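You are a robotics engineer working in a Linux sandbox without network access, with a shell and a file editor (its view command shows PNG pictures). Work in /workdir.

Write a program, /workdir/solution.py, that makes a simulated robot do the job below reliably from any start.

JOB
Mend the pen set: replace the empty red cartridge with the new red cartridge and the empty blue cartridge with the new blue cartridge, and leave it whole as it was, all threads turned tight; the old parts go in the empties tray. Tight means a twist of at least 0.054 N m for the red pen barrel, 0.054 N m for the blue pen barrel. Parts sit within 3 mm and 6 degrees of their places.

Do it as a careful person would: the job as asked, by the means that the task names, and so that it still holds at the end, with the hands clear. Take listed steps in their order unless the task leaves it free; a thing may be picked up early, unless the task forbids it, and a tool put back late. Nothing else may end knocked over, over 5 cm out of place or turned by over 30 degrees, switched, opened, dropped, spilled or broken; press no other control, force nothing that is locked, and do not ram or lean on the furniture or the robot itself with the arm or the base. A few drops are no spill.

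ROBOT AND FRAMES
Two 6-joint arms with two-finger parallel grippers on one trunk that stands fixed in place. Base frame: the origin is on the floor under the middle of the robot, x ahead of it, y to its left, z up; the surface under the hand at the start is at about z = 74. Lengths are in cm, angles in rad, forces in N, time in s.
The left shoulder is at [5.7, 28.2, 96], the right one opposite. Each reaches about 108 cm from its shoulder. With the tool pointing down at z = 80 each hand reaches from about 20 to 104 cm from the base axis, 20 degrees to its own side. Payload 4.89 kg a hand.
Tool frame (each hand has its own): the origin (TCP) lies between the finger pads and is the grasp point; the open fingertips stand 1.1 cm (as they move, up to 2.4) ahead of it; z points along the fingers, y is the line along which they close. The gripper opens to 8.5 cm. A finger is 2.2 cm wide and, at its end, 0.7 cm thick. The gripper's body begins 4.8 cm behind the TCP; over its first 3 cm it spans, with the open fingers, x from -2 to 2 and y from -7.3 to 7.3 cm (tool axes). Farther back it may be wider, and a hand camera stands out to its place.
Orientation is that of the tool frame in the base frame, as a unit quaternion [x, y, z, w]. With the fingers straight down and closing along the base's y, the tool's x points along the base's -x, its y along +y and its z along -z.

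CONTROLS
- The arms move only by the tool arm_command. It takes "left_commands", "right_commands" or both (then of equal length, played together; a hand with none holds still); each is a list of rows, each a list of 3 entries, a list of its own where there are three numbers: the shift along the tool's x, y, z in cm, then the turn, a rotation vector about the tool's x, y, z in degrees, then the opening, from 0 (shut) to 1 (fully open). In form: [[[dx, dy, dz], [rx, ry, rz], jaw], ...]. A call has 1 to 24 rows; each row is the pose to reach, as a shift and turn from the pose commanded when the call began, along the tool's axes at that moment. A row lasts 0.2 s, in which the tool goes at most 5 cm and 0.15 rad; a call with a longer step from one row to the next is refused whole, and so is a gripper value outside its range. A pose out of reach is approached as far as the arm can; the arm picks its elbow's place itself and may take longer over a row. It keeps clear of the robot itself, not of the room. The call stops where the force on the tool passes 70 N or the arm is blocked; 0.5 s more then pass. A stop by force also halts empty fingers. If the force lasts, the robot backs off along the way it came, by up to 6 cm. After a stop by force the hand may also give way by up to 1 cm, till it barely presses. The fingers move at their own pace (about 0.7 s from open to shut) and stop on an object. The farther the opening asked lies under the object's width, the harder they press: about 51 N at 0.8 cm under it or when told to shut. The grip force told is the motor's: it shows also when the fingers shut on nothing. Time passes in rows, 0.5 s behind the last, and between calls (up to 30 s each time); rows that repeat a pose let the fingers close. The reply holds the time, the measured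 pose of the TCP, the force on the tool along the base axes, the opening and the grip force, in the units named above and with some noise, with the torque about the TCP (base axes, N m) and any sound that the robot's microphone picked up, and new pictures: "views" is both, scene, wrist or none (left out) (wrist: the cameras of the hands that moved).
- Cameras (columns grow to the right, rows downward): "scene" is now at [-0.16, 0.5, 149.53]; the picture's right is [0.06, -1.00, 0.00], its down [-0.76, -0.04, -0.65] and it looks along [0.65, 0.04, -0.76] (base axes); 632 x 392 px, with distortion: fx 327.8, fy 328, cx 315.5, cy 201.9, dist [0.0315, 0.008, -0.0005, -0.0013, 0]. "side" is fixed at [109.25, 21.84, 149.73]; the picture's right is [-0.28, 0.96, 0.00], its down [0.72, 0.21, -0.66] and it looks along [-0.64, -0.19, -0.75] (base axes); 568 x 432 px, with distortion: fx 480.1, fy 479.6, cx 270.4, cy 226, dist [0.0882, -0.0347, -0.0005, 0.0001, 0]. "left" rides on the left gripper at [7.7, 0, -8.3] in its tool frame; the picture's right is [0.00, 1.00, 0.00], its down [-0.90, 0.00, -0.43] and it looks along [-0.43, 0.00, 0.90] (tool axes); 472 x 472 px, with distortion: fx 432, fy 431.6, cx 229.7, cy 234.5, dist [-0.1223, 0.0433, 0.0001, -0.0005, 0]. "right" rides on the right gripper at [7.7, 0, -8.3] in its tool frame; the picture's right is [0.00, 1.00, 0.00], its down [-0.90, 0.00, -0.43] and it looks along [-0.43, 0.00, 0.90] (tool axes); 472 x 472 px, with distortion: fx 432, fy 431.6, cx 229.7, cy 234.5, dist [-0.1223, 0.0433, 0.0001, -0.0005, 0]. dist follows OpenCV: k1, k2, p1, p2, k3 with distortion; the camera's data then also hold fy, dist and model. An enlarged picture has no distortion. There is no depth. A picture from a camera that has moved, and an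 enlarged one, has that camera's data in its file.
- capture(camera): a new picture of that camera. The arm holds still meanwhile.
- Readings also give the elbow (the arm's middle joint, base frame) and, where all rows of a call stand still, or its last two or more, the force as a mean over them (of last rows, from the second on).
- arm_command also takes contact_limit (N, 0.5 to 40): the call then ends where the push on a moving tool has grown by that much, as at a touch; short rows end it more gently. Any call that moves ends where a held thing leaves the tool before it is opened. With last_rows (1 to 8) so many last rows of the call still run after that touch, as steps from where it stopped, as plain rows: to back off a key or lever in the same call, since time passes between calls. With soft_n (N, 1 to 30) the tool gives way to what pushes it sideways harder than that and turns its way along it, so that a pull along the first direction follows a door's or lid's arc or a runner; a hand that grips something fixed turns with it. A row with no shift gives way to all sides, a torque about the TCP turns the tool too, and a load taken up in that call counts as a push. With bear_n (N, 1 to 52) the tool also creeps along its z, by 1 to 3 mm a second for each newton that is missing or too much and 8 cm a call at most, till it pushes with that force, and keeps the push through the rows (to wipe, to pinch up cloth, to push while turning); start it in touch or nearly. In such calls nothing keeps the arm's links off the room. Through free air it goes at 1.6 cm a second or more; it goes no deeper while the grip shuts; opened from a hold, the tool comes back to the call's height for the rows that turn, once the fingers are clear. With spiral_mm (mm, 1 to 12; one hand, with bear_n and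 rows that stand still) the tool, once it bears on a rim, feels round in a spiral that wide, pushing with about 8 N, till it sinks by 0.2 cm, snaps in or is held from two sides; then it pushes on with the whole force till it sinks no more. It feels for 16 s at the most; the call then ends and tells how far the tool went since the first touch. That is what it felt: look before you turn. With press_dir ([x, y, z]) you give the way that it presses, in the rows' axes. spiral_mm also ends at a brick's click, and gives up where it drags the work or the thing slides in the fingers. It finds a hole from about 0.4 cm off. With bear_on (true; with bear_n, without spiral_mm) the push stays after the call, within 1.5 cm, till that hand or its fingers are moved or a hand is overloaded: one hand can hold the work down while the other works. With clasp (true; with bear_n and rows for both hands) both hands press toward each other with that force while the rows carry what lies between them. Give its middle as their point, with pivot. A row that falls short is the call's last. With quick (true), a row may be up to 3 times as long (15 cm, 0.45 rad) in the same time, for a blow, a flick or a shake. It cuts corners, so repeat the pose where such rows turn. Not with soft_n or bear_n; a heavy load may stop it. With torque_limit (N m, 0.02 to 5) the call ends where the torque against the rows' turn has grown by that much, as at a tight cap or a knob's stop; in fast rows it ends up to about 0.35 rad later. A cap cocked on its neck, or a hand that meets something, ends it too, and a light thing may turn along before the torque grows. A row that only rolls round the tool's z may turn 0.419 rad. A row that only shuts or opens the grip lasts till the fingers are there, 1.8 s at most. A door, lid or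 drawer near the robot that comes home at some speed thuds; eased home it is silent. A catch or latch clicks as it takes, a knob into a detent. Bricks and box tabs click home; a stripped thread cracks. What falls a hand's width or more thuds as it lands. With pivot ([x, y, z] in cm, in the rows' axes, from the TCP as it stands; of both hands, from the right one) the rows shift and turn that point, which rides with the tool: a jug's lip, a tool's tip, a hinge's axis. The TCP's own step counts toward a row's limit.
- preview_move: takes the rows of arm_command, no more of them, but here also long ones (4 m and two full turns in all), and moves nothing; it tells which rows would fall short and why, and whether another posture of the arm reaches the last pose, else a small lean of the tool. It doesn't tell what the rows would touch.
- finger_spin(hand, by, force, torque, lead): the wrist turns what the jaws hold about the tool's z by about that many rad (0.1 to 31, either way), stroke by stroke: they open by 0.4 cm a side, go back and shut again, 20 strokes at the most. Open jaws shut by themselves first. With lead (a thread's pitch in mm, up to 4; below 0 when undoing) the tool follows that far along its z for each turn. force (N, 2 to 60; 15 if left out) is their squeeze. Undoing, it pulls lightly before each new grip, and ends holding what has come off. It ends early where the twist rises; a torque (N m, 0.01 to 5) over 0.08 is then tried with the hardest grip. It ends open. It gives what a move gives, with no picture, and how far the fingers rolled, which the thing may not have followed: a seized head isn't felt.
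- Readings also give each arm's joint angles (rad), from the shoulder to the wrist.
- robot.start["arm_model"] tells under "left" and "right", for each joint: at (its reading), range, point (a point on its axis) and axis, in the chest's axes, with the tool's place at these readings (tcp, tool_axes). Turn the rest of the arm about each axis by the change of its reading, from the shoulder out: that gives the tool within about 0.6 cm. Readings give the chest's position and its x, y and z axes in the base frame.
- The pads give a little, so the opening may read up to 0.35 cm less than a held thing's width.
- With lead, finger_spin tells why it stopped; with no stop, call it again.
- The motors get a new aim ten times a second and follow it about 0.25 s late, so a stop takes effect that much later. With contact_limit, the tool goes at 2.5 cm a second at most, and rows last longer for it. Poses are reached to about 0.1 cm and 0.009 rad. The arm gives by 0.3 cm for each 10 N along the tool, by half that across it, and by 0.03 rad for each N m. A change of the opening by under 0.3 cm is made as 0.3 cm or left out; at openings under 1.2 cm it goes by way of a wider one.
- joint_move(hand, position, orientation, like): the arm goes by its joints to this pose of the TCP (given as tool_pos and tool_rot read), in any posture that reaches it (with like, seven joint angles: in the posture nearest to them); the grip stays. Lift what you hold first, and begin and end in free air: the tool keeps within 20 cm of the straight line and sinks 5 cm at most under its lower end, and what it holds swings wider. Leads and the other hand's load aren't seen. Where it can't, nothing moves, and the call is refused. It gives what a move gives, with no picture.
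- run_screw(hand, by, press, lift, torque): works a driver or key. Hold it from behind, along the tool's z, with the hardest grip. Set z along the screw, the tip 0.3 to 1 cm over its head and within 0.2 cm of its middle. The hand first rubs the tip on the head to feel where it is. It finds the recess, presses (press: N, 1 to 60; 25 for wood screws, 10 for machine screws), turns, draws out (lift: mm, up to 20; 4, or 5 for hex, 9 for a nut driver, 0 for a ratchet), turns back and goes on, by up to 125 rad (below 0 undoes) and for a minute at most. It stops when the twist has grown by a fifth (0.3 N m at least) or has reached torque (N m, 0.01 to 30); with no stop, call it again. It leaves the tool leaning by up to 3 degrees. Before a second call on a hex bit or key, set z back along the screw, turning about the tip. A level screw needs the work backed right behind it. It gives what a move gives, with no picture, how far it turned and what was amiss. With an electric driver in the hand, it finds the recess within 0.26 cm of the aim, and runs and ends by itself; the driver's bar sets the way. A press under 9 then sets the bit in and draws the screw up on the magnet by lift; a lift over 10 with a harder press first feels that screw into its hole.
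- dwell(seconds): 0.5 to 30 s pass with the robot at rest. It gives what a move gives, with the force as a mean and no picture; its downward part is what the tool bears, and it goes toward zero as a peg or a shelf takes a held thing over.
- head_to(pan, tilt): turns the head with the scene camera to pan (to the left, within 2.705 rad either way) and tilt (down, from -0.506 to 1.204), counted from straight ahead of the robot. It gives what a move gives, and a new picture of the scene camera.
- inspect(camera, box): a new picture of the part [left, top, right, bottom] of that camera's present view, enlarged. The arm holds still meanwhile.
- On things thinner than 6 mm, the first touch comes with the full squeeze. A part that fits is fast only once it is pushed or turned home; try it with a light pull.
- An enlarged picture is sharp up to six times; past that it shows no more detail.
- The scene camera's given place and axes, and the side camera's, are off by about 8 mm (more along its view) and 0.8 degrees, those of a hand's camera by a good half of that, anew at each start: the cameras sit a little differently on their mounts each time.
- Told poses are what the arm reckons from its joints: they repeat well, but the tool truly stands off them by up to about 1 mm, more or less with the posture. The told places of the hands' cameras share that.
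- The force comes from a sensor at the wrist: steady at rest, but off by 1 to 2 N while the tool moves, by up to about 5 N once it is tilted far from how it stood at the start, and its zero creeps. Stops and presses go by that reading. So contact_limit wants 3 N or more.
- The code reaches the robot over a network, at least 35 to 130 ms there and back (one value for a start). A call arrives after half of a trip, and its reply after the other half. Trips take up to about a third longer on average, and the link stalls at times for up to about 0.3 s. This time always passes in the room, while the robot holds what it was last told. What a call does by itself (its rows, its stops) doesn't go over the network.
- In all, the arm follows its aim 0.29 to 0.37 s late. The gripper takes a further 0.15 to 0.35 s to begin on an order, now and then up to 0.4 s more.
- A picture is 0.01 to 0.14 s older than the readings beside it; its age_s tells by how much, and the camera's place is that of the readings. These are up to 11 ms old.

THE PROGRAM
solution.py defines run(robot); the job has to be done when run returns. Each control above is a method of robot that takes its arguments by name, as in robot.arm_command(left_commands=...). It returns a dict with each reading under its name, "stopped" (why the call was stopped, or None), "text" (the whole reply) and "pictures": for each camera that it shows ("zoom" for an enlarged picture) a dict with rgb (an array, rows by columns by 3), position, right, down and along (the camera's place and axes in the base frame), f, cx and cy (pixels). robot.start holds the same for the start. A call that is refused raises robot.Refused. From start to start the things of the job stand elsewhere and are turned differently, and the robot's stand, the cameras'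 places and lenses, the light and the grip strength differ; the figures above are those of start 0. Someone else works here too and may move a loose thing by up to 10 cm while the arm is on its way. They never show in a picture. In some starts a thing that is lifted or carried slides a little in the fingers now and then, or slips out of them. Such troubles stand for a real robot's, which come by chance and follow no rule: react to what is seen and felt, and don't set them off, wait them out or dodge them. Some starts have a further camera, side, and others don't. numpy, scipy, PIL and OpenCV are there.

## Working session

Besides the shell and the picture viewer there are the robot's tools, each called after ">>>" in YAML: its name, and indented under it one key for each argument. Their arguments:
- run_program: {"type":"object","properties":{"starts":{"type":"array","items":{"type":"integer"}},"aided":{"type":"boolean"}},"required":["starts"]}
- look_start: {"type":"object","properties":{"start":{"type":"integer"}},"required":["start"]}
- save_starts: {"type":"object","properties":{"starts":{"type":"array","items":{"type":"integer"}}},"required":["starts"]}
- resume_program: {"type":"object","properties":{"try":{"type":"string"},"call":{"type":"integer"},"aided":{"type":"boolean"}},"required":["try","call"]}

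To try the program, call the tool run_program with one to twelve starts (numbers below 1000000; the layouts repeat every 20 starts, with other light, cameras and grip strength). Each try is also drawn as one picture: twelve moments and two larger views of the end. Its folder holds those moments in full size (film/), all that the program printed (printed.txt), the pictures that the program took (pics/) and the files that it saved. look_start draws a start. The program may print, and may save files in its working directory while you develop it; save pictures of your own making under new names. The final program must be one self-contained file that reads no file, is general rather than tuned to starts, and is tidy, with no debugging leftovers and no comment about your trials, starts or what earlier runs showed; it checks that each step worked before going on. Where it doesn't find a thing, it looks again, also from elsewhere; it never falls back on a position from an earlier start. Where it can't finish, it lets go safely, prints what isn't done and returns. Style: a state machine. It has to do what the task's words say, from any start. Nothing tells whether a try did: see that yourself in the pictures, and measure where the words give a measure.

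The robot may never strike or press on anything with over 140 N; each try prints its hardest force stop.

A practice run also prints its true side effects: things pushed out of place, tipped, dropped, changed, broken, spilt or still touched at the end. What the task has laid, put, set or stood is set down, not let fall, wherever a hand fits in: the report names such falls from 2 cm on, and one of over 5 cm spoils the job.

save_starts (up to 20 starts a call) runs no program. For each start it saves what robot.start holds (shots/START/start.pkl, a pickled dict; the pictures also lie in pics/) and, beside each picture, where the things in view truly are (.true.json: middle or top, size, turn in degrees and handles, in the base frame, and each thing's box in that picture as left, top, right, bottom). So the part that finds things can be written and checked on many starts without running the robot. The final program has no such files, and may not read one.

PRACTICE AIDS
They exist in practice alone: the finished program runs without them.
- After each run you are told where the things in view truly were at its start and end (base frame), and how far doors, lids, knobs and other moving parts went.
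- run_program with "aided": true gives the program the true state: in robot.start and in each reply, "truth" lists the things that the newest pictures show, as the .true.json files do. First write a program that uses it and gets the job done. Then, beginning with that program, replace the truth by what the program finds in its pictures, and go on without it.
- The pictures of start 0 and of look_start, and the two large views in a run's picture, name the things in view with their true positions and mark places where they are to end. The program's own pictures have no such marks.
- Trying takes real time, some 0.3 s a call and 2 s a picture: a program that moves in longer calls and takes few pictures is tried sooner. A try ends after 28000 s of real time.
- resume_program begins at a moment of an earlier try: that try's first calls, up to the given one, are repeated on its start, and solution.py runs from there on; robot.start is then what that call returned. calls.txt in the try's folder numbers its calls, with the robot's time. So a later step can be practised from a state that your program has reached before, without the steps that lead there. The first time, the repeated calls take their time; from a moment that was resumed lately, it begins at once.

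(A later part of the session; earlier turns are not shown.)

```bash
cd /workdir; wc -l src/*; cat src/g_job.py
```

```text
  115 src/a_head.py
  307 src/b_vision.py
   60 src/c_parts.py
  272 src/d_arm.py
  132 src/e_bench.py
  142 src/f_find.py
  613 src/g_job.py
 1641 total
# ---------------------------------------------------------------- the job

class Step(Enum):
    SURVEY = auto()
    CALIBRATE = auto()
    UNSCREW = auto()
    PARK = auto()
    PULL = auto()
    DISCARD = auto()
    TAKE = auto()
    INSERT = auto()
    PRESS = auto()
    MOUNT = auto()
    TIGHTEN = auto()
    RECOVER = auto()
    SET_DOWN = auto()
    DONE = auto()


class Job:
    """A state machine: the step that is due follows from where each part is."""

    def __init__(self, robot):
        self.robot, self.bench = robot, Bench()
        readings = dict(robot.start)
        self.left, self.right = Arm(robot, "left", readings), Arm(robot, "right", readings)
        self.arms = (self.left, self.right)
        self.surveyed = False
        self.tries = Counter()
        self.handlers = {
            Step.SURVEY: self.survey, Step.CALIBRATE: self.calibrate, Step.UNSCREW: self.unscrew,
            Step.PARK: self.park, Step.PULL: self.pull, Step.DISCARD: self.discard,
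            Step.TAKE: self.take, Step.INSERT: self.insert, Step.PRESS: self.press,
            Step.MOUNT: self.mount, Step.TIGHTEN: self.tighten, Step.RECOVER: self.recover,
            Step.SET_DOWN: self.set_down}

    def next_step(self):
        """The step that is due, and what it works on."""
        if not self.surveyed:
            return Step.SURVEY, self.bench.mat
        for arm in self.arms:
            if arm.mount is None:
                return Step.CALIBRATE, arm
        for part in self.bench.parts:
            given_up = part is part.pen.empty and self.tries[Step.RECOVER, part] == MOST_TRIES
            if part.place is Place.LOOSE and not given_up:
                return Step.RECOVER, part
            if part.place is Place.FETCHED:
                return Step.SET_DOWN, part
        for pen in self.bench.pens:
            if pen.new.place is Place.SEATED:
                plan = {pen.barrel: {Place.STORED: Step.TAKE, Place.HELD: Step.MOUNT,
                                     Place.PERCHED: Step.TIGHTEN}}
            else:
                plan = {pen.barrel: {Place.SEATED: Step.UNSCREW, Place.HELD: Step.PARK},
                        pen.empty: {Place.SEATED: Step.PULL, Place.HELD: Step.DISCARD},
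                        pen.new: {Place.STORED: Step.TAKE, Place.HELD: Step.INSERT,
                                  Place.PERCHED: Step.PRESS}}
            for part, steps in plan.items():
                if part.place in steps:
                    return steps[part.place], part
        return Step.DONE, None

    def run(self):
        step, subject = self.next_step()
        while step is not Step.DONE and self.tries[step, subject] < MOST_TRIES:
            self.tries[step, subject] += 1
            try:
                self.handlers[step](subject)
            except (Setback, self.robot.Refused) as trouble:
                print(f"{step.name} ({subject.name}): {trouble}")
            step, subject = self.next_step()
        self.withdraw()
        self.report()

    def withdraw(self):
        """Set down what is still held and take both hands clear."""
        for arm in self.arms if self.surveyed else ():
            for _ in range(3):
                with suppress(Setback, self.robot.Refused):
                    if arm.load is not None:
                        self.set_down(arm.load)
            with suppress(Setback, self.robot.Refused):
                self.retire(arm)

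    def report(self):
        undone = [text for pen in self.bench.pens for text, done in (
            (f"the {pen.empty.name} is not in the tray", pen.empty.place is Place.DISCARDED),
            (f"the {pen.new.name} is not fitted", pen.new.place is Place.SEATED),
            (f"the {pen.barrel.name} is not screwed on", pen.barrel.place is Place.SEATED))
            if not done]
        print("Not done: " + "; ".join(undone) if undone else "Both pens are mended.")

    # ------------------------------------------------------------ getting about

    @property
    def carrier(self):
        return next(arm for arm in self.arms if arm.load is not None)

    def travel(self, arm, goal):
        """Go up, across and down to a pose."""
        start = arm.aim
        if start.gap(goal.at(start.z)) > 0.4:
            height = self.bench.crossing_height(arm.shape(), start, goal)
            arm.move(start.at(max(start.z, height)))
            arm.move(goal.at(max(goal.z, height)))
        arm.move(goal)

    def retire(self, arm):
        """Wait beside the mat, out of the other hand's way and the head's view."""
        self.travel(arm, Pose(self.bench.mat.centre + (-12.0, 3.0 + 39.0 * arm.side), MAT_TOP + 31))

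    def other(self, arm):
        return self.right if arm is self.left else self.left

    def use(self, arm):
        self.retire(self.other(arm))
        return arm

    def best_arm(self, here, *later):
        """An arm that reaches here and, with the most ease, the later places too."""
        return min(self.arms, key=lambda arm: (max(arm.stretch(here), EASY_STRETCH),
                                               max(map(arm.stretch, (here, *later)))))

    def destination(self, part):
        """Where a part is to be carried next."""
        if part is part.pen.empty:
            return self.bench.tray.centre
        if part is part.pen.barrel and part.pen.new.place is not Place.SEATED:
            return self.bench.rest.centre
        return self.bench.stand.point(part.pen.socket)

    def upright_pose(self, arm, xy, z, opening):
        """A pose with the fingers straight down, turned so that the hand has room."""
        return self.bench.choose(upright_choices(arm, xy, z, opening), xy)[0].pose

    # ------------------------------------------------------------ looking

    def head_views(self):
        """Pictures from the head: as it stands, then turned to either side."""
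        yield View(self.robot.capture(camera="scene")["pictures"]["scene"])
        for pan, tilt in ((0.0, 0.85), (0.4, 0.8), (-0.4, 0.8), (0.0, 0.85)):
            yield View(self.robot.head_to(pan=pan, tilt=tilt)["pictures"]["scene"])

    def hover(self, arm, xy, yaw, rise=0.0, slant=0.0):
        """Point the hand at a place from well clear above it, and take a picture."""
        self.travel(arm, self.bench.raised(arm.shape(), arm.lookout(xy, yaw, rise, slant), 1.5))
        return arm.look()

    def survey(self, mat):
        """Find the mat and, roughly, the things on it."""
        bench = self.bench
        for view in self.head_views():
            for block in bench.blocks:
                block.centre = None
            if find_mat(view, mat) and find_stand(view, bench.stand, mat) and all(
                    match_block(view, block, mat.centre, mat.length / 2, mat, bench.others(block))
                    for block in bench.blocks[1:]):
                self.surveyed = True
                return
        for arm in self.arms:
            arm.move(arm.pose.shifted((-4.0, 6.0 * arm.side, 6.0)))
        raise Setback("the pen set is not all in view")

    def calibrate(self, arm):
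        """Measure how a hand's camera sits, from the pens' flanges seen from all round."""
        bench, stand = self.bench, self.bench.stand
        self.use(arm).open(FULL_OPENING)
        believed, sightings = stand.centre, []
        for rise, yaw in ((8.0, 0.0), (0.0, -2.1), (0.0, 0.0), (0.0, 2.1)):
            view = self.hover(arm, stand.centre, yaw, rise)
            if not sightings and not match_block(view, stand, stand.centre, 13.0, bench.mat, []):
                self.surveyed = False
                raise Setback("the pen stand is not below the hand")
            fit_outline(view, stand)
            for side in (1, -1):
                flange = fit_flange(view, stand.point((side * PEN_OFFSET, 0.0)))
                if flange is not None:
                    sightings.append((view, side, *flange))
        if min(sum(sighting[1] == side for sighting in sightings) for side in (1, -1)) < 3:
            raise Setback("the pens' flanges were not seen from enough sides")
        mount, error = solve_mount(sightings)
        if error > 0.04:
            raise Setback("the views of the flanges do not agree")
        arm.mount = mount
        view.remount(mount)
        fit_outline(view, stand)
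        if np.linalg.norm(stand.centre - believed) < 5.0:
            for block in [bench.mat] + bench.others(stand):
                block.centre = block.centre + stand.centre - believed

    def locate(self, arm, block, spot=np.zeros(2), yaw=0.0):
        """Hover over a spot on a block and measure the block anew; gives the last picture."""
        bench = self.bench
        for attempt, turn in enumerate((0.0, 0.0, 0.0, 0.8, -0.8)):
            expected = block.point(spot)
            low = attempt == 0 and arm.load is not None and block is not bench.stand
            turned = np.clip(yaw + turn, YAWS.min(), YAWS.max())
            view = self.hover(arm, expected, turned, -8.0 * low)
            found = (fit_stand(view, block, spot) if block is bench.stand
                     else fit_outline(view, block))
            if found and np.linalg.norm(block.point(spot) - expected) < 2.0:
                return view
            if not found and attempt != 2:
                view = self.hover(arm, expected, arm.aim.yaw, 15.0)
                match_block(view, block, block.centre, 13.0, bench.mat, bench.others(block))
            elif not found:
                self.retire(arm)
                any(match_block(view, block, bench.mat.centre, bench.mat.length / 2, bench.mat,
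                                bench.others(block)) for view in self.head_views())
        raise Setback(f"the {block.name} was not found")

    # ------------------------------------------------------------ handling

    def straddle(self, arm, part, pose):
        """Bring the open fingers down round an upright part, to this pose."""
        arm.open(part.opening)
        above = pose.at(pose.z - part.hang + part.length + FINGERTIP + 0.6)
        self.travel(arm, above)
        if arm.feel(pose, 0.5):
            arm.move(above)
            raise Setback(f"the fingers met something beside the {part.name}")

    def grip(self, arm, part, span=None, gently=False):
        """Shut the fingers on a part, by its sides unless another span is given."""
        opening = arm.opening
        if not arm.grip(span or 2 * part.radius, gently):
            arm.open(opening)
            part.lose(arm.pose.xy)
            raise Setback(f"the {part.name} is not between the fingers")

    def lift(self, arm, part, xy, foot):
        """Pick up an upright part; where there is room, a grip across centres it first."""
        z = foot + part.hang
        crosswise = [[Stance(arm, part.opening, Pose(xy, z, yaw + share * turn))
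                      for share in (1.0, 0.5, 0.0)]
                     for yaw in YAWS for turn in (np.pi / 2, -np.pi / 2)]
        choice = (self.bench.roomiest(crosswise, xy)
                  or self.bench.roomiest(upright_choices(arm, xy, z, part.opening), xy))
        if choice is None:
            self.fetch(arm, part, upright_ends(xy, foot, foot + part.length))
            return
        poses = [stance.pose for stance in choice]
        self.straddle(arm, part, poses[0])
        if len(poses) > 1:
            self.grip(arm, part)
            arm.open(part.opening)
            arm.roll(poses[0].yaw - poses[-1].yaw)
        self.grip(arm, part)
        arm.hold(part)
        arm.move(poses[-1].at(z + 2.5), stride=1.0)

    def lower_into(self, arm, block, spot, entry, seat, slack, snug=False):
        """Guide the held part's foot past the height entry, down to within slack of seat,
        and let go of it there. A snug fit takes a push."""
        part, hang = arm.load, arm.load.hang
        if arm.stretch(block.point(spot)) > MOST_STRETCH:
            part.put(Place.FETCHED)
            raise Setback(f"the {block.name} is too far for the {arm.name} arm")
        goal = self.upright_pose(arm, block.point(spot), seat + hang, part.opening)
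        self.locate(arm, block, spot, goal.yaw)
        goal = self.upright_pose(arm, block.point(spot), seat + hang, part.opening)
        mouth = goal.at(entry + hang + 0.9)
        self.travel(arm, mouth.at(max(arm.aim.z, mouth.z + 1.0)))
        touched = arm.feel(mouth, 0.5) or arm.feel(goal.at(goal.z - 0.6))
        for attempt in range(3 * touched):
            if attempt:
                arm.stay(4, bear_n=8.0, spiral_mm=3.5)
            if snug:
                arm.stay(8, bear_n=SNUG_PUSH)
            if arm.pose.z < goal.z + slack:
                arm.open(part.opening)
                return
        arm.doubt_grip()
        arm.move(arm.pose.at(mouth.z + arm.sag), stride=1.0)
        raise Setback(f"the {part.name} did not go into its place")

    def let_down(self, choices):
        """Lower the held part by the roomiest choice till it touches, and let go of it."""
        arm, opening, goal = self.bench.choose(choices)[0]
        self.travel(arm, goal.at(goal.z + arm.sag + 2.0))
        arm.feel(goal.at(goal.z - 2.5))
        if arm.pose.z > goal.z + arm.sag + 0.4:
            arm.doubt_grip()
            raise Setback(f"the {arm.load.name} met something on its way down")
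        middle = arm.pose.position + arm.pose.rotation.apply(arm.ends.mean(0))
        arm.load.lose(middle[:2])
        arm.open(opening)
        arm.follow(arm.aim.at(LOOKOUT), 1.5)

    # ------------------------------------------------------------ the steps for each pen

    def unscrew(self, barrel):
        """Undo the barrel stroke by stroke, till a light pull lifts it off its thread."""
        arm = self.use(self.best_arm(barrel.xy, self.bench.rest.centre))
        self.locate(arm, barrel.base, barrel.spot)
        xy = barrel.xy
        self.straddle(arm, barrel, Pose(xy, barrel.foot + barrel.hang))
        for stroke in range(MOST_STROKES):
            arm.roll(arm.twist + WRIST_SWING)
            self.grip(arm, barrel)
            if not arm.roll(-2 * WRIST_SWING, THREAD_LEAD, torque_limit=0.35):
                arm.open(barrel.opening)
                raise Setback("the barrel does not turn")
            arm.open(barrel.opening)
            if stroke < 3:
                continue
            arm.roll(arm.aim.yaw)
            pose = Pose(xy, THREAD_START + barrel.hang)
            arm.move(pose)
            self.grip(arm, barrel)
            free = arm.force()
            arm.follow(pose.at(pose.z + 0.3), 0.1)
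            if free - arm.force() < 3.0:
                arm.hold(barrel)
                arm.move(pose.at(pose.z + 3.8), stride=1.0)
                return
            arm.follow(pose)
            arm.open(barrel.opening)
        raise Setback("the barrel does not come off its thread")

    def park(self, barrel):
        """Stand the barrel on the peg farther from the pens; if that is too far, on the mat."""
        mat, rest, stand = self.bench.mat, self.bench.rest, self.bench.stand
        arm = self.use(self.carrier)
        peg = max(PEGS, key=lambda peg: np.linalg.norm(rest.point(peg) - stand.centre))
        if arm.stretch(rest.point(peg)) > MOST_STRETCH:
            self.set_down(barrel)
            barrel.put(Place.STORED, mat, mat.spot(barrel.last_seen), MAT_TOP)
        else:
            self.lower_into(arm, rest, peg, PEG_TOP, REST_TOP, 1.0)
            barrel.put(Place.STORED, rest, rest.spot(arm.pose.xy), REST_TOP)

    def pull(self, empty):
        """Pull the empty cartridge while the other hand's fingertips hold the stand down."""
        stand = self.bench.stand
        puller = self.right if empty.xy[1] > stand.centre[1] else self.left
        if puller.stretch(empty.xy) > EASY_STRETCH:
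            puller = self.best_arm(empty.xy)
        helper = self.use(self.other(puller))
        self.locate(helper, stand, empty.spot)
        outward, choices = np.clip(abs(bearing(empty.xy - stand.centre)), 1.4, 2.0), []
        for way in helper.side * np.array(sorted(np.arange(0.8, 2.4, 0.08),
                                                 key=lambda way: abs(way - outward))):
            tip = Pose(empty.xy + 2.8 * heading(way), STAND_TOP + 0.8,
                       wrapped(way - np.pi / 2, np.pi), 0.7 * heading(way))
            choices.append([Stance(helper, 0.0, tip.backed(FINGERTIP))] + [
                Stance(puller, empty.opening, Pose(empty.xy, empty.foot + empty.hang, way + turn))
                for turn in (0.0, WIGGLE, -WIGGLE)])
        brace, grasp, *_ = (stance.pose for stance in self.bench.choose(choices, empty.xy))
        helper.open(0.0)
        self.travel(helper, brace.shifted((0.0, 0.0, 0.7)))
        try:
            if not helper.feel(brace.at(brace.z - 1.2)) or helper.pose.z > brace.z + 0.2:
                raise Setback("the fingertips did not land on the stand")
            helper.stay(6, bear_n=HOLD_DOWN, bear_on=True,
                        press_dir=brace.rotation.inv().apply([0.0, 0.0, -1.0]).tolist())
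            self.locate(puller, stand, empty.spot, grasp.yaw)
            grasp = replace(grasp, xy=empty.xy)
            self.draw(puller, empty, grasp)
            self.check_nib(puller, empty, grasp)
        finally:
            helper.follow(helper.aim.shifted((0.0, 0.0, HOLD_DOWN * GIVE + 0.8)), 0.4)
            helper.move(helper.pose.backed(7.0), stride=2.0)
            self.retire(helper)

    def draw(self, arm, empty, pose):
        """Twist the cartridge out under a light pull, which leaves the nib section seated."""
        self.straddle(arm, empty, pose)
        self.grip(arm, empty)
        free, pull = arm.force(), 0.0
        for wanted in PULLS:
            pull = free - arm.wiggle(GIVE * (wanted - pull))
            if pull < 3.0 and arm.pose.z > pose.z + 1.3:
                arm.hold(empty)
                return
        arm.follow(arm.pose)
        arm.open(empty.opening)
        arm.move(pose.at(pose.z + 6.0))
        raise Setback("the cartridge does not come out")

    def check_nib(self, arm, empty, pose):
        """Lift the drawn cartridge and look for the nib section's collar; if it came along,
        press it back into its socket."""
        pen, lift = empty.pen, 6.0
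        arm.move(pose.at(pose.z + lift), stride=2.0)
        view = arm.look()
        stayed, came = (inked(view, pen.colour, pose.xy, 0.85 * COLLAR_RADIUS, SOCKET_TOP + rise,
                              BARREL_SEAT + rise) for rise in (0.0, lift))
        if came > max(stayed, 0.2):
            arm.feel(pose, 0.3)
            arm.stay(12, bear_n=NIB_PUSH)
            arm.open(empty.opening)
            empty.put(Place.SEATED, self.bench.stand, pen.socket, CARTRIDGE_SEAT)
            arm.move(pose.at(pose.z + lift))
            raise Setback("the nib section came out with the cartridge")

    def discard(self, empty):
        """Set the empty cartridge on the tray's floor, as flat as may be, so that it lies down."""
        arm, tray = self.use(self.carrier), self.bench.tray
        self.locate(arm, tray)
        lane = tray.point((0.0, 0.8 * np.sign(empty.pen.socket[0])))
        choices = []
        for tip in sorted((0.0, 0.3, -0.3, 0.55, -0.55),
                          key=lambda tip: round(abs(arm.load_axis(0.0, tip)[2]), 1)):
            for yaw in wrapped(tray.yaw + np.pi * np.array([0.0, 1.0, 0.5, -0.5])):
                pose = arm.resting(lane, TRAY_FLOOR, yaw, tip)
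                choices.append([Stance(arm, arm.span + PLAY, pose)])
        self.let_down(choices)
        self.locate(arm, tray, yaw=arm.aim.yaw)
        if not tray.covers(empty.last_seen, -TRAY_WALL):
            raise Setback("the tray is not where the cartridge was set down")
        empty.put(Place.DISCARDED)

    def take(self, part):
        """Pick a new cartridge, known by its colour, or a parked barrel."""
        if part.base is self.bench.mat:
            part.lose(part.xy)
            return
        arm = self.use(self.best_arm(part.base.centre, self.destination(part)))
        view = self.locate(arm, part.base)
        spots = sorted(self.bench.holes) if part.spot is None else [part.spot]
        shown = [inked(view, part.pen.colour, part.base.point(spot), 0.6 * part.radius,
                       part.foot + part.length / 2, part.foot + part.length) for spot in spots]
        if max(shown) < 0.2:
            part.lose(part.base.centre)
            raise Setback(f"the {part.name} does not show in its place")
        part.spot = spots[np.argmax(shown)]
        if part.base is self.bench.holder:
            self.bench.holes.discard(part.spot)
        self.lift(arm, part, part.xy, part.foot)

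    def insert(self, new):
        arm, stand = self.use(self.carrier), self.bench.stand
        self.lower_into(arm, stand, new.pen.socket, NECK_TOP, CARTRIDGE_SEAT, 0.95, snug=True)
        new.put(Place.PERCHED, stand, new.pen.socket, new.perch)

    def press(self, new):
        """Push the cartridge home with shut fingertips, harder and harder till it snaps in."""
        arm = self.use(self.best_arm(new.xy))
        self.locate(arm, new.base, new.spot)
        home = self.upright_pose(arm, new.xy, CARTRIDGE_SEAT + new.length + FINGERTIP, 0.0)
        arm.open(0.0)
        self.travel(arm, home.at(home.z + 1.5))
        free = arm.force()
        if not arm.feel(home.at(home.z - 0.7)):
            new.lose(new.xy)
            raise Setback(f"the {new.name} is not in the pen")
        snapped, push = False, 0.0
        while not snapped and push < FIRMEST_PUSH and arm.pose.z > home.z - 0.5:
            step = GIVE * min(10.0, FIRMEST_PUSH + 3.0 - push)
            reply = arm.send([((0.0, 0.0, step), np.zeros(3))] * 4)
            snapped, push = "snap" in str(reply.get("heard")), arm.reading("mean force")[2] - free
        seated = abs(arm.pose.z - home.z) < (0.4 if snapped else 0.25)
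        arm.follow(home.at(home.z + 2.0), 0.5)
        if not seated:
            new.lose(new.xy)
            raise Setback(f"the {new.name} did not go home")
        new.put(Place.SEATED, new.base, new.spot, CARTRIDGE_SEAT)

    def mount(self, barrel):
        arm, stand, pen = self.use(self.carrier), self.bench.stand, barrel.pen
        self.lower_into(arm, stand, pen.socket, CARTRIDGE_SEAT + pen.new.length, THREAD_START, 0.25)
        barrel.put(Place.PERCHED, stand, pen.socket, barrel.perch)
        pen.turned = 0.0

    def tighten(self, barrel):
        """Screw the barrel on till it is tight, which has to take some turns."""
        arm, pen = self.use(self.best_arm(barrel.xy)), barrel.pen
        self.locate(arm, barrel.base, barrel.spot)
        self.straddle(arm, barrel, Pose(barrel.xy, barrel.foot + barrel.hang))
        tight = any(self.screw_stroke(arm, barrel) for _ in range(MOST_STROKES))
        arm.roll(arm.aim.yaw)
        if not tight or pen.turned < 3 * np.pi:
            self.unscrew(barrel)
            raise Setback("the thread did not take")
        barrel.put(Place.SEATED, barrel.base, barrel.spot, BARREL_SEAT)

    def screw_stroke(self, arm, barrel):
        """One turn of the wrist; True if the barrel ends tight. Where the twist rises, small
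        steps follow, in a grip so gentle that the fingers slide before the thread strips."""
        arm.roll(arm.twist - WRIST_SWING)
        slack, start, tight = arm.reading("wrist_torque")[2], arm.twist, False
        self.grip(arm, barrel, gently=True)
        while not tight and arm.twist > 0.9 - WRIST_SWING:
            if arm.roll(arm.twist + WRIST_SWING - 0.7, THREAD_LEAD, torque_limit=0.06):
                break
            twists = [0.0]
            while len(twists) <= 8 and twists[-1] < 1.5 * TIGHT:
                arm.roll(0.08)
                twists.append(arm.reading("wrist_torque")[2] - slack)
            tight = twists[-1] >= 1.5 * TIGHT or sorted(twists)[-2] >= TIGHT
        barrel.pen.turned += start - arm.twist
        arm.open(barrel.opening)
        return tight

    # ------------------------------------------------------------ parts that got away

    def recover(self, part):
        """Find a loose part and pick it up, unless it sits on its pen."""
        bench, pen = self.bench, part.pen
        for arm in self.arms:
            if arm.aim.z < LOOKOUT - 1.0:
                arm.follow(arm.aim.at(LOOKOUT), 1.5)
        arm = self.use(self.best_arm(part.last_seen, self.destination(part)))
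        if part is pen.empty and self.pick_off_pen(arm, part):
            return
        ends = self.search(arm, part)
        part.lose(ends.mean(0)[:2])
        arm = self.use(self.best_arm(part.last_seen, self.destination(part)))
        upright = unit(ends[1] - ends[0])[2] > 0.98
        off_pen = np.linalg.norm(ends[0, :2] - bench.stand.point(pen.socket))
        if upright and off_pen < 0.4 and ends[0, 2] < part.perch + 0.95:
            going_on = part is pen.new or pen.new.place is Place.SEATED
            place = Place.PERCHED if going_on else Place.SEATED
            part.put(place, bench.stand, pen.socket, part.perch)
        elif upright:
            self.lift(arm, part, part.last_seen, ends[0, 2])
        else:
            if part is pen.empty and bench.tray.covers(part.last_seen, -TRAY_WALL):
                part.put(Place.DISCARDED)
            self.fetch(arm, part, ends)

    def pick_off_pen(self, arm, empty):
        """Feel for an empty cartridge back in its pen, where it hardly shows, and take it if it
        comes lightly; False if it is not there."""
        stand, socket = self.bench.stand, empty.pen.socket
        if np.linalg.norm(empty.last_seen - stand.point(socket)) > 3.5:
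            return False
        self.locate(arm, stand, socket)
        pose = self.upright_pose(arm, stand.point(socket), empty.perch + empty.hang, empty.opening)
        try:
            self.straddle(arm, empty, pose)
            self.grip(arm, empty)
        except Setback:
            arm.move(pose.at(LOOKOUT))
            return False
        if arm.feel(pose.at(pose.z + 1.7), 0.1):
            arm.follow(pose)
            arm.open(empty.opening)
            empty.put(Place.SEATED, stand, socket, empty.perch)
        else:
            arm.hold(empty)
        return True

    def circle(self, arm, xy, rise=0.0):
        """Measure the blocks near a place, then give pictures of it from all sides."""
        for block in self.bench.blocks:
            if block.covers(xy, 6.0):
                self.locate(arm, block)
        for yaw, slant in ((-2.1, 0.0), (-0.7, 0.0), (0.0, 0.45), (0.7, 0.0), (2.1, 0.0)):
            view = self.hover(arm, xy - (3.0 - 6.0 * slant) * heading(yaw), yaw, rise, slant)
            fit_outline(view, self.bench.mat)
            yield view

    def search(self, arm, part):
        """A loose part's foot and top: sought from ever higher up, confirmed from close by."""
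        arm.open(FULL_OPENING)
        mistaken = []
        for rise in (0.0, 0.0, 10.0, 20.0):
            views = list(self.circle(arm, part.last_seen, rise))
            ends, _ = find_part(views, self.bench, part, part.last_seen, 15.0 + rise, mistaken)
            middle = ends.mean(0)
            views = [arm.enlarge(view, middle, part.length / 2 + 1.2)
                     for view in self.circle(arm, middle[:2])]
            ends, fit = find_part(views, self.bench, part, middle[:2], 5.0)
            if fit > 1.05:
                return ends
            mistaken.append(middle)
        raise Setback(f"the {part.name} was not found")

    def fetch(self, arm, part, ends):
        """Pick up a part that lies or leans, with the fingertips just off the ground."""
        _, opening, pose = self.bench.widened(part, ends).choose(
            [[stance] for stance in grasps(arm, part, ends)], np.linspace(*ends[:, :2], 9))[0]
        span, rise = opening - PLAY, ends[1] - ends[0]
        arm.open(opening)
        above = pose.at(pose.z + abs(rise[2]) + part.radius + 2.0)
        self.travel(arm, self.bench.raised(arm.shape(), above, 0.5))
        if arm.feel(pose.at(pose.z - 0.3), 0.3):
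            if arm.pose.z > pose.z + 0.3:
                arm.follow(arm.aim.at(LOOKOUT), 1.5)
                raise Setback(f"the fingers met something beside the {part.name}")
            arm.move(arm.pose.shifted((0.0, 0.0, 0.1 + fingertip(span) - fingertip(opening))))
        self.grip(arm, part, span)
        arm.hold(part, ends)
        if part is not part.pen.empty:
            part.put(Place.FETCHED)
        steep = abs(rise[2]) > 0.5 * part.length
        out = unit(rise * rise[2]) if steep else np.array([0.0, 0.0, 1.0])
        arm.move(arm.aim.shifted(2.0 * out), stride=1.0)

    def set_down(self, part):
        """Put the held part on the mat, where the arm that needs it can pick it anew: upright
        if the grip allows, or else lying so that the next grip will."""
        arm, taker = self.use(self.carrier), self.best_arm(self.bench.stand.point(part.pen.socket))
        tips = np.arange(-MOST_TIP, MOST_TIP, 0.01)
        uprightness = np.array([arm.load_axis(0.0, tip)[2] for tip in tips])
        tip = tips[np.argmax(uprightness if uprightness.max() > 0.995
                             else -np.abs(uprightness) - 0.2 * np.abs(tips))]
        spots = [xy for xy in self.bench.free_spots(arm.pose.xy)
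                 if max(arm.stretch(xy), taker.stretch(xy)) < 0.95]
        choices = []
        for xy, yaw in product(spots[:20], YAWS[np.round(np.degrees(YAWS)) % 30 == 0]):
            way = arm.load_axis(yaw, tip)[:2]
            next_grip = Pose(xy, MAT_TOP + 2.6, wrapped(bearing(way), np.pi), 0.8 * way)
            choices.append([Stance(arm, arm.span + PLAY, arm.resting(xy, MAT_TOP, yaw, tip)),
                            Stance(taker, part.opening, next_grip)])
        self.let_down(choices)


def run(robot):
    Job(robot).run()
```

```bash
cd /workdir; cat src/a_head.py src/c_parts.py src/d_arm.py src/e_bench.py
```

```text
"""Mend a two-pen desk set: swap both ink cartridges and screw the barrels back on.

For each pen, red first, the barrel is unscrewed and stood on a peg of the rest, the
empty cartridge is pulled while the other hand holds the stand down and is laid in the
tray, the new one is pushed home, and the barrel is screwed tight again.

Lengths are in cm, angles in rad, forces in N; positions are in the base frame.
"""
from collections import Counter
from contextlib import suppress
from copy import copy
from dataclasses import dataclass, replace
from enum import Enum, auto
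from functools import lru_cache
from itertools import product
from typing import NamedTuple

import cv2
import numpy as np
from scipy.ndimage import gaussian_filter1d
from scipy.optimize import least_squares
from scipy.spatial.transform import Rotation

# Heights.
TABLE = 74.0
MAT_TOP = TABLE + 0.8
STAND_TOP = MAT_TOP + 2.25
FLANGE_TOP = MAT_TOP + 2.55     # the gold ring round the foot of each pen
SOCKET_TOP = MAT_TOP + 5.0      # above it shows the coloured collar of a nib section
NECK_TOP = MAT_TOP + 6.5        # the threaded neck of a nib section
THREAD_START = MAT_TOP + 6.1    # a barrel's foot, resting loose on its thread
BARREL_SEAT = MAT_TOP + 5.8     # a barrel's foot, screwed home
CARTRIDGE_SEAT = MAT_TOP + 5.3  # a cartridge's nose, pushed home
HOLDER_TOP = MAT_TOP + 1.7
HOLE_FLOOR = MAT_TOP + 0.4
REST_TOP = MAT_TOP + 0.8
PEG_TOP = MAT_TOP + 2.8
TRAY_FLOOR = MAT_TOP + 0.4
TRAY_RIM = MAT_TOP + 2.5
LEAFLET_TOP = MAT_TOP + 26.0
LOOKOUT = MAT_TOP + 18.0        # the TCP's height for a look at what lies below
HIGHEST_CARRY = MAT_TOP + 20.0  # the TCP's height as it takes a barrel over a pen

# Sizes; places on a block are counted along and across it from its middle.
PEN_OFFSET = 4.2
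FLANGE_RADIUS = 1.385
FLANGE_THICKNESS = 0.2
COLLAR_RADIUS = 0.775
CARTRIDGE_RADIUS, CARTRIDGE_LENGTH = 0.365, 3.8
CARTRIDGE_PROFILE = ((0.0, 0.35, 0.75, CARTRIDGE_LENGTH), (0.26, 0.26, 0.365, 0.365))
BARREL_PROFILE = ((0.0, 4.0, 6.3, 7.25), (0.775, 0.775, 0.69, 0.45))
TRAY_WALL = 0.45
PEGS = ((-3.0, 0.0), (3.0, 0.0))
HOLES = tuple(product((-4.0, 0.0, 4.0), (-2.2, 2.2)))
LEAFLET_FOOT = 15.0             # the leaflet leans back from this far behind the mat's middle
LEAFLET_SLOPE = 1.9
TABLE_END = 48.0                # farther than this beside the mat's middle, furniture may stand
THREAD_LEAD = 0.1 / (2 * np.pi)

# The arms and hands.
ARM_LENGTH = 81.7               # upper arm and forearm together
ARM_OFFSET = 13.3               # the wrist stands this far beside their plane
WRIST_LINK = 10.0
HAND_LENGTH = 24.2              # from the wrist to the TCP
EASY_STRETCH, MOST_STRETCH = 0.99, 1.03     # shares of the arm's length, at the highest carry
FULL_OPENING = 8.5
FINGERTIP = 2.4                 # shut fingertips stand this far ahead of the TCP
FINGER_HALF_WIDTH = 1.1
PLAY = 1.0                      # the fingers' opening beyond a part's width, in tight places
SAG, WORST_SAG = 0.8, 3.5       # room for a part that slides: as a rule, and once it seems to have
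GIVE = 0.03                     # cm that the arm yields along the tool for each N
WRIST_SWING = 2.9               # the wrist's roll is used this far either way
WIGGLE = 0.6                    # a cartridge is twisted this far either way as it is pulled
MOST_TIP = 0.85                 # the hand leans this far at the most
GRASP_TIPS = (0.0, 0.25, -0.25, 0.5, -0.5, 0.8, -0.8)
YAWS = np.radians(sorted(range(-130, 131, 10), key=abs))
MOST_ROWS = 24

# Forces and twists (N m).
TOUCH = 4.0
HOLD_DOWN = 35.0
PULLS = np.arange(8.0, 22.0)    # on a cartridge, one after the other till it comes
SNUG_PUSH = 14.0
NIB_PUSH = 28.0
FIRMEST_PUSH = 57.0
TIGHT = 0.1

MOST_STROKES = 8
MOST_TRIES = 10


class Setback(Exception):
    """A step did not work out; it may be tried again."""


def heading(angle):
    return np.array([np.cos(angle), np.sin(angle)])


def bearing(vector):
    return np.arctan2(vector[1], vector[0])


def wrapped(angle, period=2 * np.pi):
    return (angle + period / 2) % period - period / 2


def unit(vectors):
    return vectors / (np.linalg.norm(vectors, axis=-1, keepdims=True) + 1e-9)


def ramp(value, zero, one):
    return np.clip((value - zero) / (one - zero), 0.0, 1.0)


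# ---------------------------------------------------------------- loose parts

class Place(Enum):
    SEATED = auto()     # screwed or pushed home on its pen
    PERCHED = auto()    # on its pen, but not fast
    STORED = auto()     # upright in the holder, on the rest or on the mat
    HELD = auto()
    FETCHED = auto()    # held, but to be gripped anew before it can be used
    LOOSE = auto()      # somewhere near its last known place
    DISCARDED = auto()


class Part:
    """A barrel or a cartridge. Counted from its foot, profile gives distances and the radii
    there, coloured the stretch that has the ink's colour, and hang the TCP in an upright grip;
    perch is the height of its foot when it sits loose on its pen."""

    def __init__(self, name, pen, profile, coloured, hang, perch):
        self.name, self.pen = name, pen
        self.profile, self.coloured, self.hang, self.perch = profile, coloured, hang, perch
        self.length, self.radius = map(max, profile)
        self.opening = 2 * self.radius + 1.3    # fingers this far apart go round it freely
        self.place = self.base = self.spot = self.foot = self.last_seen = None

    def put(self, place, base=None, spot=None, foot=None):
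        self.place, self.base, self.spot, self.foot = place, base, spot, foot

    def lose(self, xy):
        self.put(Place.LOOSE)
        self.last_seen = xy

    @property
    def xy(self):
        return self.base.point(self.spot)


class Pen:
    """One pen and the parts that belong to it; socket is its place on the stand."""

    def __init__(self, colour, side, stand, holder):
        self.colour, self.socket = colour, np.array([side * PEN_OFFSET, 0.0])
        self.barrel = Part(f"{colour} barrel", self, BARREL_PROFILE, (0.5, 7.1), 4.4, THREAD_START)
        self.empty, self.new = (
            Part(f"{kind} {colour} cartridge", self, CARTRIDGE_PROFILE, coloured, 4.0,
                 CARTRIDGE_SEAT + 0.2)
            for kind, coloured in (("empty", (1.1, 1.3)), ("new", (0.1, 3.7))))
        self.barrel.put(Place.SEATED, stand, self.socket, BARREL_SEAT)
        self.empty.put(Place.SEATED, stand, self.socket, CARTRIDGE_SEAT)
        self.new.put(Place.STORED, holder, None, HOLE_FLOOR)
        self.turned = 0.0                   # how far the barrel has been screwed back on


def inked(view, colour, xy, radius, low, high):
    """How strongly a colour shows where an upright round thing would be, between two heights."""
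    ring = np.vstack([np.zeros(2), radius * heading(np.arange(6) * np.pi / 3).T])
    heights = np.linspace(low, high, 10)
    rgb = view.sample(at_height(np.tile(xy + ring, (len(heights), 1, 1)), heights[:, None]))
    return np.percentile(ink(np.nan_to_num(rgb), colour), 80)


# ---------------------------------------------------------------- arms

@dataclass(eq=False)
class Pose:
    """A hand's pose. At yaw 0 its camera is on the robot's side; lean points the way
    that the wrist leans out from above the fingers and is as long as that angle."""
    xy: np.ndarray
    z: float
    yaw: float = 0.0
    lean: np.ndarray = (0.0, 0.0)

    @property
    def position(self):
        return np.r_[self.xy, self.z]

    @property
    def rotation(self):
        return (Rotation.from_rotvec([-self.lean[1], self.lean[0], 0.0])
                * Rotation.from_rotvec([0.0, 0.0, self.yaw]) * Rotation.from_quat([0, 1, 0, 0]))

    def at(self, z):
        return replace(self, z=z)

    def shifted(self, shift):
        return replace(self, xy=self.xy + shift[:2], z=self.z + shift[2])

    def backed(self, distance):
        """Drawn back along the fingers."""
        return self.shifted(self.rotation.apply([0.0, 0.0, -distance]))

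    def gap(self, other):
        """How far another pose is off, a turn counted at 10 cm from the TCP."""
        return np.linalg.norm(np.r_[other.position - self.position, 10 * (other.yaw - self.yaw),
                                    10 * np.subtract(other.lean, self.lean)])

    def path_to(self, goal, stride, swing):
        """Poses that lead to the goal in steps of at most stride cm and swing rad."""
        first, last = (np.r_[pose.position, pose.yaw, pose.lean] for pose in (self, goal))
        way = last - first
        steps = max(np.linalg.norm(way[:3]) / stride, (abs(way[3]) + np.hypot(*way[4:])) / swing)
        stops = np.linspace(first, last, int(steps) + 2)[1:]
        return [Pose(stop[:2], stop[2], stop[3], stop[4:]) for stop in stops]


def tipped(xy, z, yaw, tip):
    """A pose that is tipped about the fingers' closing line, the camera rising."""
    return Pose(xy, z, yaw, tip * heading(yaw))


def fingertip(width):
    """How far the fingertips stand ahead of the TCP at this opening."""
    return np.interp(width, (0.0, 2.5, 4.8, 7.3, FULL_OPENING), (FINGERTIP, 2.35, 2.1, 1.5, 1.1))


@lru_cache
def hand_shape(width):
    """Points that fill a hand at this opening, in the tool's axes."""
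    half, knuckle = width / 2, 6.3 + 0.13 * width
    z = np.r_[-30:-12:2.0, -12:-2.5:1.0, -2.0, -1.4, -0.6, 0.2, 1.0, 1.7, FINGERTIP][:, None, None]
    outer = np.interp(z, (-20, -16, -10, -7, -6, -2, -1.4, 1.7, FINGERTIP),
                      np.r_[5.5, 4.2, 4.2, knuckle, knuckle, half + np.r_[3.3, 1.25, 1.25, 0.7]])
    inner = np.where(z > -4.8, half, 0.0)
    x = np.linspace(-1, 1, 7) * np.interp(z, (-20, -16, -10, -8, -4.8, -1.4),
                                          (5.5, 3.8, 3.8, 2.0, 2.0, FINGER_HALF_WIDTH))
    y = inner + (outer - inner) * np.linspace(0, 1, 6)[:, None]
    side = np.stack(np.broadcast_arrays(x, y, np.minimum(z, fingertip(width))), -1).reshape(-1, 3)
    camera = list(product(np.linspace(-5.4, 9.8, 16), (-1.4, 0, 1.4), (-11.6, -8.2)))
    return np.vstack([side, side * (1, -1, 1), camera])


class Arm:
    """One arm with its hand, its camera and the part that it holds."""

    def __init__(self, robot, name, readings):
        self.robot, self.name, self.readings = robot, name, readings
        self.side = 1 if name == "left" else -1
        model = robot.start["arm_model"][name]
        self.root = readings["chest position"] + np.dot(model["point"][0], readings["chest axes"])
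        self.roll_sign = np.sign(model["axis"][6][2])
        self.aim = self.pose        # the pose last commanded
        self.mount = None
        self.opening = FULL_OPENING
        self.load = None
        self.ends = None            # the held part's foot and top, in the tool's axes
        self.span = None            # how wide it is between the fingers
        self.sag = None             # how much lower it may hang

    def reading(self, key):
        return np.array(self.readings[f"{self.name}_{key}"], float)

    @property
    def twist(self):
        """The wrist's roll from the middle of its range, counted like yaw."""
        return self.roll_sign * self.reading("joint angles")[6]

    @property
    def pose(self):
        return self.as_pose(self.reading("tool_pos"), Rotation.from_quat(self.reading("tool_rot")))

    def as_pose(self, position, rotation):
        up = rotation.apply([0.0, 0.0, -1.0])
        lean = up[:2] / np.sinc(np.arccos(min(up[2], 1.0)) / np.pi)
        yaw = -(Pose(position[:2], position[2], 0.0, lean).rotation.inv() * rotation).as_rotvec()[2]
        return Pose(position[:2], position[2], self.twist + wrapped(yaw - self.twist), lean)

    def shape(self, sagging=True):
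        """Points that fill the hand and what it holds, in the tool's axes."""
        if self.load is None:
            return hand_shape(self.opening)
        spokes = self.load.radius * np.vstack([np.eye(3), -np.eye(3)])
        spine = np.linspace(*self.ends, 6) + (0.0, 0.0, sagging * self.sag)
        return np.vstack([hand_shape(round(self.span, 1)), *(spokes + point for point in spine)])

    def load_axis(self, yaw, tip):
        """The way from the held part's foot to its top, with the hand so turned and tipped."""
        return tipped(np.zeros(2), 0.0, yaw, tip).rotation.apply(unit(self.ends[1] - self.ends[0]))

    def resting(self, xy, floor, yaw, tip):
        """The tipped pose that has the held part over xy, and it or the fingers near the floor."""
        pose = tipped(xy, floor + 0.1, yaw, tip)
        return pose.shifted(-np.r_[pose.rotation.apply(self.ends)[:, :2].mean(0),
                                   pose.rotation.apply(self.shape(sagging=False))[:, 2].min()])

    def posture(self, pose):
        """The share of its length that the arm needs for a pose, and the wrist's roll there."""
        up = pose.rotation.apply([0.0, 0.0, -1.0])
        wrist = pose.position + HAND_LENGTH * up - self.root
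        swing = bearing(wrist) + self.side * np.arcsin(ARM_OFFSET / np.hypot(*wrist[:2]))
        plane = np.array([np.r_[heading(swing), 0.0], [0.0, 0.0, 1.0]])
        link = heading(bearing(plane @ up) - np.pi / 2) @ plane
        roll = bearing(-pose.rotation.inv().apply(link))
        return (np.linalg.norm(plane @ (wrist - WRIST_LINK * link)) / ARM_LENGTH,
                pose.yaw - swing + wrapped(roll - pose.yaw + swing))

    def stretch(self, xy):
        return self.posture(Pose(xy, HIGHEST_CARRY))[0]

    def reaches(self, pose, limit=EASY_STRETCH):
        """Whether the hand can take this pose and rise from it."""
        stretch, roll = self.posture(pose.at(HIGHEST_CARRY))
        return stretch < limit and abs(roll) < WRIST_SWING

    def unwound(self, pose):
        """The same pose, with the yaw that keeps the wrist's roll within half a turn."""
        roll = self.posture(pose)[1]
        return replace(pose, yaw=pose.yaw - roll + wrapped(roll))

    def lookout(self, xy, yaw, rise, slant):
        """A pose that points the hand at a place, leaning toward the shoulder: by slant, or
        more if the place is far."""
        for angle in np.arange(slant, 0.7, 0.1):
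            lean = angle * heading(bearing(self.root[:2] - xy))
            pose = Pose(xy, STAND_TOP, yaw, lean).backed(LOOKOUT - STAND_TOP + rise)
            if self.posture(pose)[0] < 0.96:
                break
        return pose

    def send(self, rows, **options):
        """Play rows of (shift, turn), and see that the held part is still there."""
        start, (shift, turn) = self.aim, rows[-1]
        commands = [[np.asarray(row[0], float).tolist(), np.degrees(row[1]).tolist(),
                     self.opening / FULL_OPENING] for row in rows]
        reply = self.robot.arm_command(**{f"{self.name}_commands": commands}, **options)
        self.readings.update(reply)
        if reply["stopped"] or "bear_n" in options:
            self.aim = self.pose
        else:
            self.aim = self.as_pose(start.position + start.rotation.apply(shift),
                                    start.rotation * Rotation.from_rotvec(turn))
        if self.load is not None:
            self.check_load(start.xy)
        return reply

    def check_load(self, came_from):
        part, width, back = self.load, self.reading("grip_width"), came_from - self.pose.xy
        if width < 0.4 * part.radius:
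            self.load = None
            part.lose(self.pose.xy + unit(back) * min(3.0, np.linalg.norm(back)))
            raise Setback(f"the {part.name} slipped from the fingers")
        if width < self.span - 0.08 and self.sag < WORST_SAG:
            self.doubt_grip()
            raise Setback(f"the {part.name} slid in the fingers")

    def doubt_grip(self):
        """Allow for the held part having slid; if it is to be fitted, it needs a new grip."""
        self.sag = WORST_SAG
        if self.load is not None and self.load is not self.load.pen.empty:
            self.load.put(Place.FETCHED)

    def stay(self, rows=3, **options):
        return self.send([(np.zeros(3), np.zeros(3))] * rows, **options)

    def force(self):
        """The steady upward force on the tool."""
        self.stay()
        return self.reading("mean force")[2]

    def follow(self, goal, stride=4.0, **options):
        """Go straight to a pose; False if the robot stopped on the way."""
        path = self.aim.path_to(goal, stride, 0.12)
        for first in range(0, len(path), MOST_ROWS):
            origin, back = self.aim.position, self.aim.rotation.inv()
            rows = [(back.apply(pose.position - origin), (back * pose.rotation).as_rotvec())
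                    for pose in path[first:first + MOST_ROWS]]
            if self.send(rows, **options)["stopped"]:
                return False
        return True

    def move(self, goal, stride=4.0):
        """Go straight to a pose through free air."""
        for attempt in range(3):
            if self.aim.gap(self.pose) > 0.25:
                self.aim = self.pose
            if self.aim.gap(goal) < 0.01:
                return
            if attempt == 2 or not self.follow(goal, stride):
                self.doubt_grip()
                raise Setback(f"the {self.name} hand did not get where it should")

    def feel(self, goal, stride=0.2):
        """Creep to a pose; True if the hand met something first."""
        return not self.follow(goal, stride, contact_limit=TOUCH)

    def roll(self, angle, lead=0.0, swing=0.4, **options):
        """Turn clockwise about the fingers, advancing by lead per rad; False if stopped."""
        steps = int(abs(angle) / swing) + 1
        for first in range(0, steps, MOST_ROWS):
            turns = angle / steps * np.arange(1, min(MOST_ROWS, steps - first) + 1)
            if self.send([((0, 0, lead * t), (0, 0, t)) for t in turns], **options)["stopped"]:
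                return False
        return True

    def wiggle(self, rise):
        """Draw back a little and twist to and fro; gives the steady upward force after that."""
        turns = WIGGLE * np.array([0, 0.5, 1, 1, 0.5, 0, -0.5, -1, -1, -0.5, 0, 0, 0, 0])
        self.send([((0.0, 0.0, -rise), (0.0, 0.0, turn)) for turn in turns])
        return self.reading("mean force")[2]

    def open(self, opening):
        """Set the fingers' opening, letting go of what they hold."""
        self.load = None
        if opening != self.opening:
            self.opening = opening
            self.stay(2)

    def grip(self, span, gently=False):
        """Shut the fingers; True if they stop on something about that wide."""
        self.open(span - 0.35 if gently else 0.0)
        self.span = float(self.reading("grip_width"))
        return self.reading("finger_force") > 8.0 and abs(self.span - span) < 0.3

    def hold(self, part, ends=None):
        """Note that the gripped part is carried from now on: upright, or with its ends there."""
        self.load, self.sag = part, SAG
        if ends is None:
            self.ends = np.outer([part.hang, part.hang - part.length], [0.0, 0.0, 1.0])
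        else:
            self.ends = self.pose.rotation.inv().apply(ends - self.pose.position)
        part.put(Place.HELD)

    def look(self):
        picture = self.robot.capture(camera=self.name)["pictures"][self.name]
        return View(picture) if self.mount is None else View(picture, self.mount)

    def enlarge(self, view, point, reach):
        """An enlarged picture of what lies within reach of a point in the present view."""
        half, size = reach * view.focal / view.rays(point)[2], np.array(view.image.shape[1::-1])
        middle = np.clip(view.project(point), half, size - half)
        box = np.r_[middle - half, middle + half].astype(int).tolist()
        return View(self.robot.inspect(camera=self.name, box=box)["pictures"]["zoom"], self.mount)


# ---------------------------------------------------------------- what stands where

class Stance(NamedTuple):
    arm: Arm
    opening: float
    pose: Pose


def upright_ends(xy, foot, top):
    return np.array([np.r_[xy, foot], np.r_[xy, top]])


def upright_choices(arm, xy, z, opening):
    return [[Stance(arm, opening, Pose(xy, z, yaw))] for yaw in YAWS]


class Bench:
    """The things of the job, and the room that they leave for a hand."""

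    def __init__(self):
        self.mat = Block("mat", 64.0, 28.0, MAT_TOP, on_mat=False)
        self.stand = Block("pen stand", 18.0, 10.0, STAND_TOP)
        self.holder = Block("cartridge holder", 12.0, 8.0, HOLDER_TOP, wooden=True)
        self.tray = Block("empties tray", 10.0, 7.5, TRAY_RIM)
        self.rest = Block("barrel rest", 11.0, 5.0, REST_TOP, wooden=True)
        self.blocks = (self.stand, self.holder, self.tray, self.rest)
        self.pens = [Pen(colour, side, self.stand, self.holder)
                     for colour, side in (("red", 1), ("blue", -1))]
        self.parts = [part for pen in self.pens for part in (pen.barrel, pen.empty, pen.new)]
        self.holes = set(HOLES)     # those that may have a cartridge in them
        self.leaflet_foot = LEAFLET_FOOT

    def others(self, block):
        return [other for other in self.blocks if other is not block and other.centre is not None]

    def posts(self):
        """(place, radius, top) of all that sticks up from the blocks and the mat."""
        for pen in self.pens:
            yield self.stand.point(pen.socket), FLANGE_RADIUS, FLANGE_TOP
            yield self.stand.point(pen.socket), 0.9, NECK_TOP
        for spot in PEGS:
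            yield self.rest.point(spot), 0.5, PEG_TOP
        for spot in self.holes:
            yield self.holder.point(spot), CARTRIDGE_RADIUS, HOLE_FLOOR + CARTRIDGE_LENGTH
        for part in self.parts:
            if part.spot is not None:
                yield part.xy, part.radius, part.foot + part.length

    def alike(self, part):
        """(ends, radius) of what else has a part's colour."""
        pen = part.pen
        upright = [(self.stand.point(pen.socket), 0.8, BARREL_SEAT - 0.9, NECK_TOP - 0.4)] + [
            (other.xy, other.radius, other.foot, other.foot + other.length)
            for other in (pen.barrel, pen.new) if other.spot is not None]
        if pen.new.place is Place.STORED:
            upright += [(self.holder.point(spot), pen.new.radius, HOLE_FLOOR,
                         HOLE_FLOOR + pen.new.length) for spot in self.holes]
        return [(upright_ends(xy, foot, top), radius) for xy, radius, foot, top in upright]

    def ground(self, xy, margin=0.0, leaflet=True):
        """The height of the table and the blocks at these places, all grown by the margin."""
        along, across = np.moveaxis(self.mat.spot(xy), -1, 0)
        slope = leaflet * LEAFLET_SLOPE * (margin - across - self.leaflet_foot)
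        rise = np.where(np.abs(along) > TABLE_END, np.inf, slope)
        height = np.clip(TABLE + rise, TABLE, LEAFLET_TOP)
        for block in (self.mat, *self.blocks):
            top = block.top
            if block is self.tray:
                top = np.where(block.covers(xy, -TRAY_WALL - margin), TRAY_FLOOR, top)
            height = np.where(block.covers(xy, margin), np.maximum(height, top), height)
        return height

    def headroom(self, shape, pose, margin, spare=None):
        """How far a hand could sink; posts at the spared places do not count."""
        points = pose.position + pose.rotation.apply(shape)
        xy = points[:, :2]
        height = self.ground(xy, margin)
        for place, radius, top in self.posts():
            if spare is None or np.linalg.norm(place - spare, axis=-1).min() > 0.6:
                near = ((xy - place) ** 2).sum(1) < (radius + margin) ** 2
                height[near] = np.maximum(height[near], top)
        return np.min(points[:, 2] - height - np.where(shape[:, 2] < -1.5, margin, 0.0))

    def raised(self, shape, pose, margin):
        """The pose, raised as far as it takes for a hand to be clear."""
        return pose.at(pose.z + max(0.0, 1.0 - self.headroom(shape, pose, margin)))

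    def widened(self, part, ends):
        """The bench with the leaflet set back as far as a part that lies before it shows."""
        depths = -self.mat.spot(ends[:, :2])[:, 1] - (ends[:, 2] - TABLE) / LEAFLET_SLOPE
        bench = copy(self)
        bench.leaflet_foot = max(LEAFLET_FOOT, depths.max() + part.radius + 1.2)
        return bench

    def roomiest(self, choices, spare=None):
        """The first choice, a list of stances, that is within reach and has about as much
        room as any; None if none has room."""
        for limit in (EASY_STRETCH, MOST_STRETCH):
            reached = [choice for choice in choices
                       if all(arm.reaches(pose, limit) for arm, _, pose in choice)]
            for margin, choice in product((1.0, 0.6, 0.3, 0.1), reached):
                if all(self.headroom(hand_shape(opening), pose, margin, spare) >= 0
                       for _, opening, pose in choice):
                    return choice
        return None

    def choose(self, choices, spare=None):
        choice = self.roomiest(choices, spare)
        if choice is None:
            raise Setback("there is no room for the hand")
        return choice

    def crossing_height(self, shape, start, goal):
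        """The height to which both ends of a straight way must be raised for it to be clear."""
        path = [start] + start.path_to(goal, 1.5, 0.2)
        needed = [pose.z + 0.8 - self.headroom(shape, pose, 1.0) for pose in path]
        height = min(start.z, goal.z)
        while np.any(np.linspace(max(start.z, height), max(goal.z, height), len(path)) < needed):
            height += 0.25
        return height

    def free_spots(self, near):
        """Places on the mat with room round them, the nearest first."""
        grid = self.mat.point(list(product(np.arange(-26, 27, 2.0), np.arange(-7, 10, 2.0))))
        room = np.zeros(len(grid))
        for margin in np.arange(1.0, 8.0):
            room += self.ground(grid, margin) <= MAT_TOP
        for place, _, _ in self.posts():
            room = np.minimum(room, np.linalg.norm(grid - place, axis=1) - 1)
        return grid[np.argsort(np.linalg.norm(grid - near, axis=1) - 10 * room)]
```

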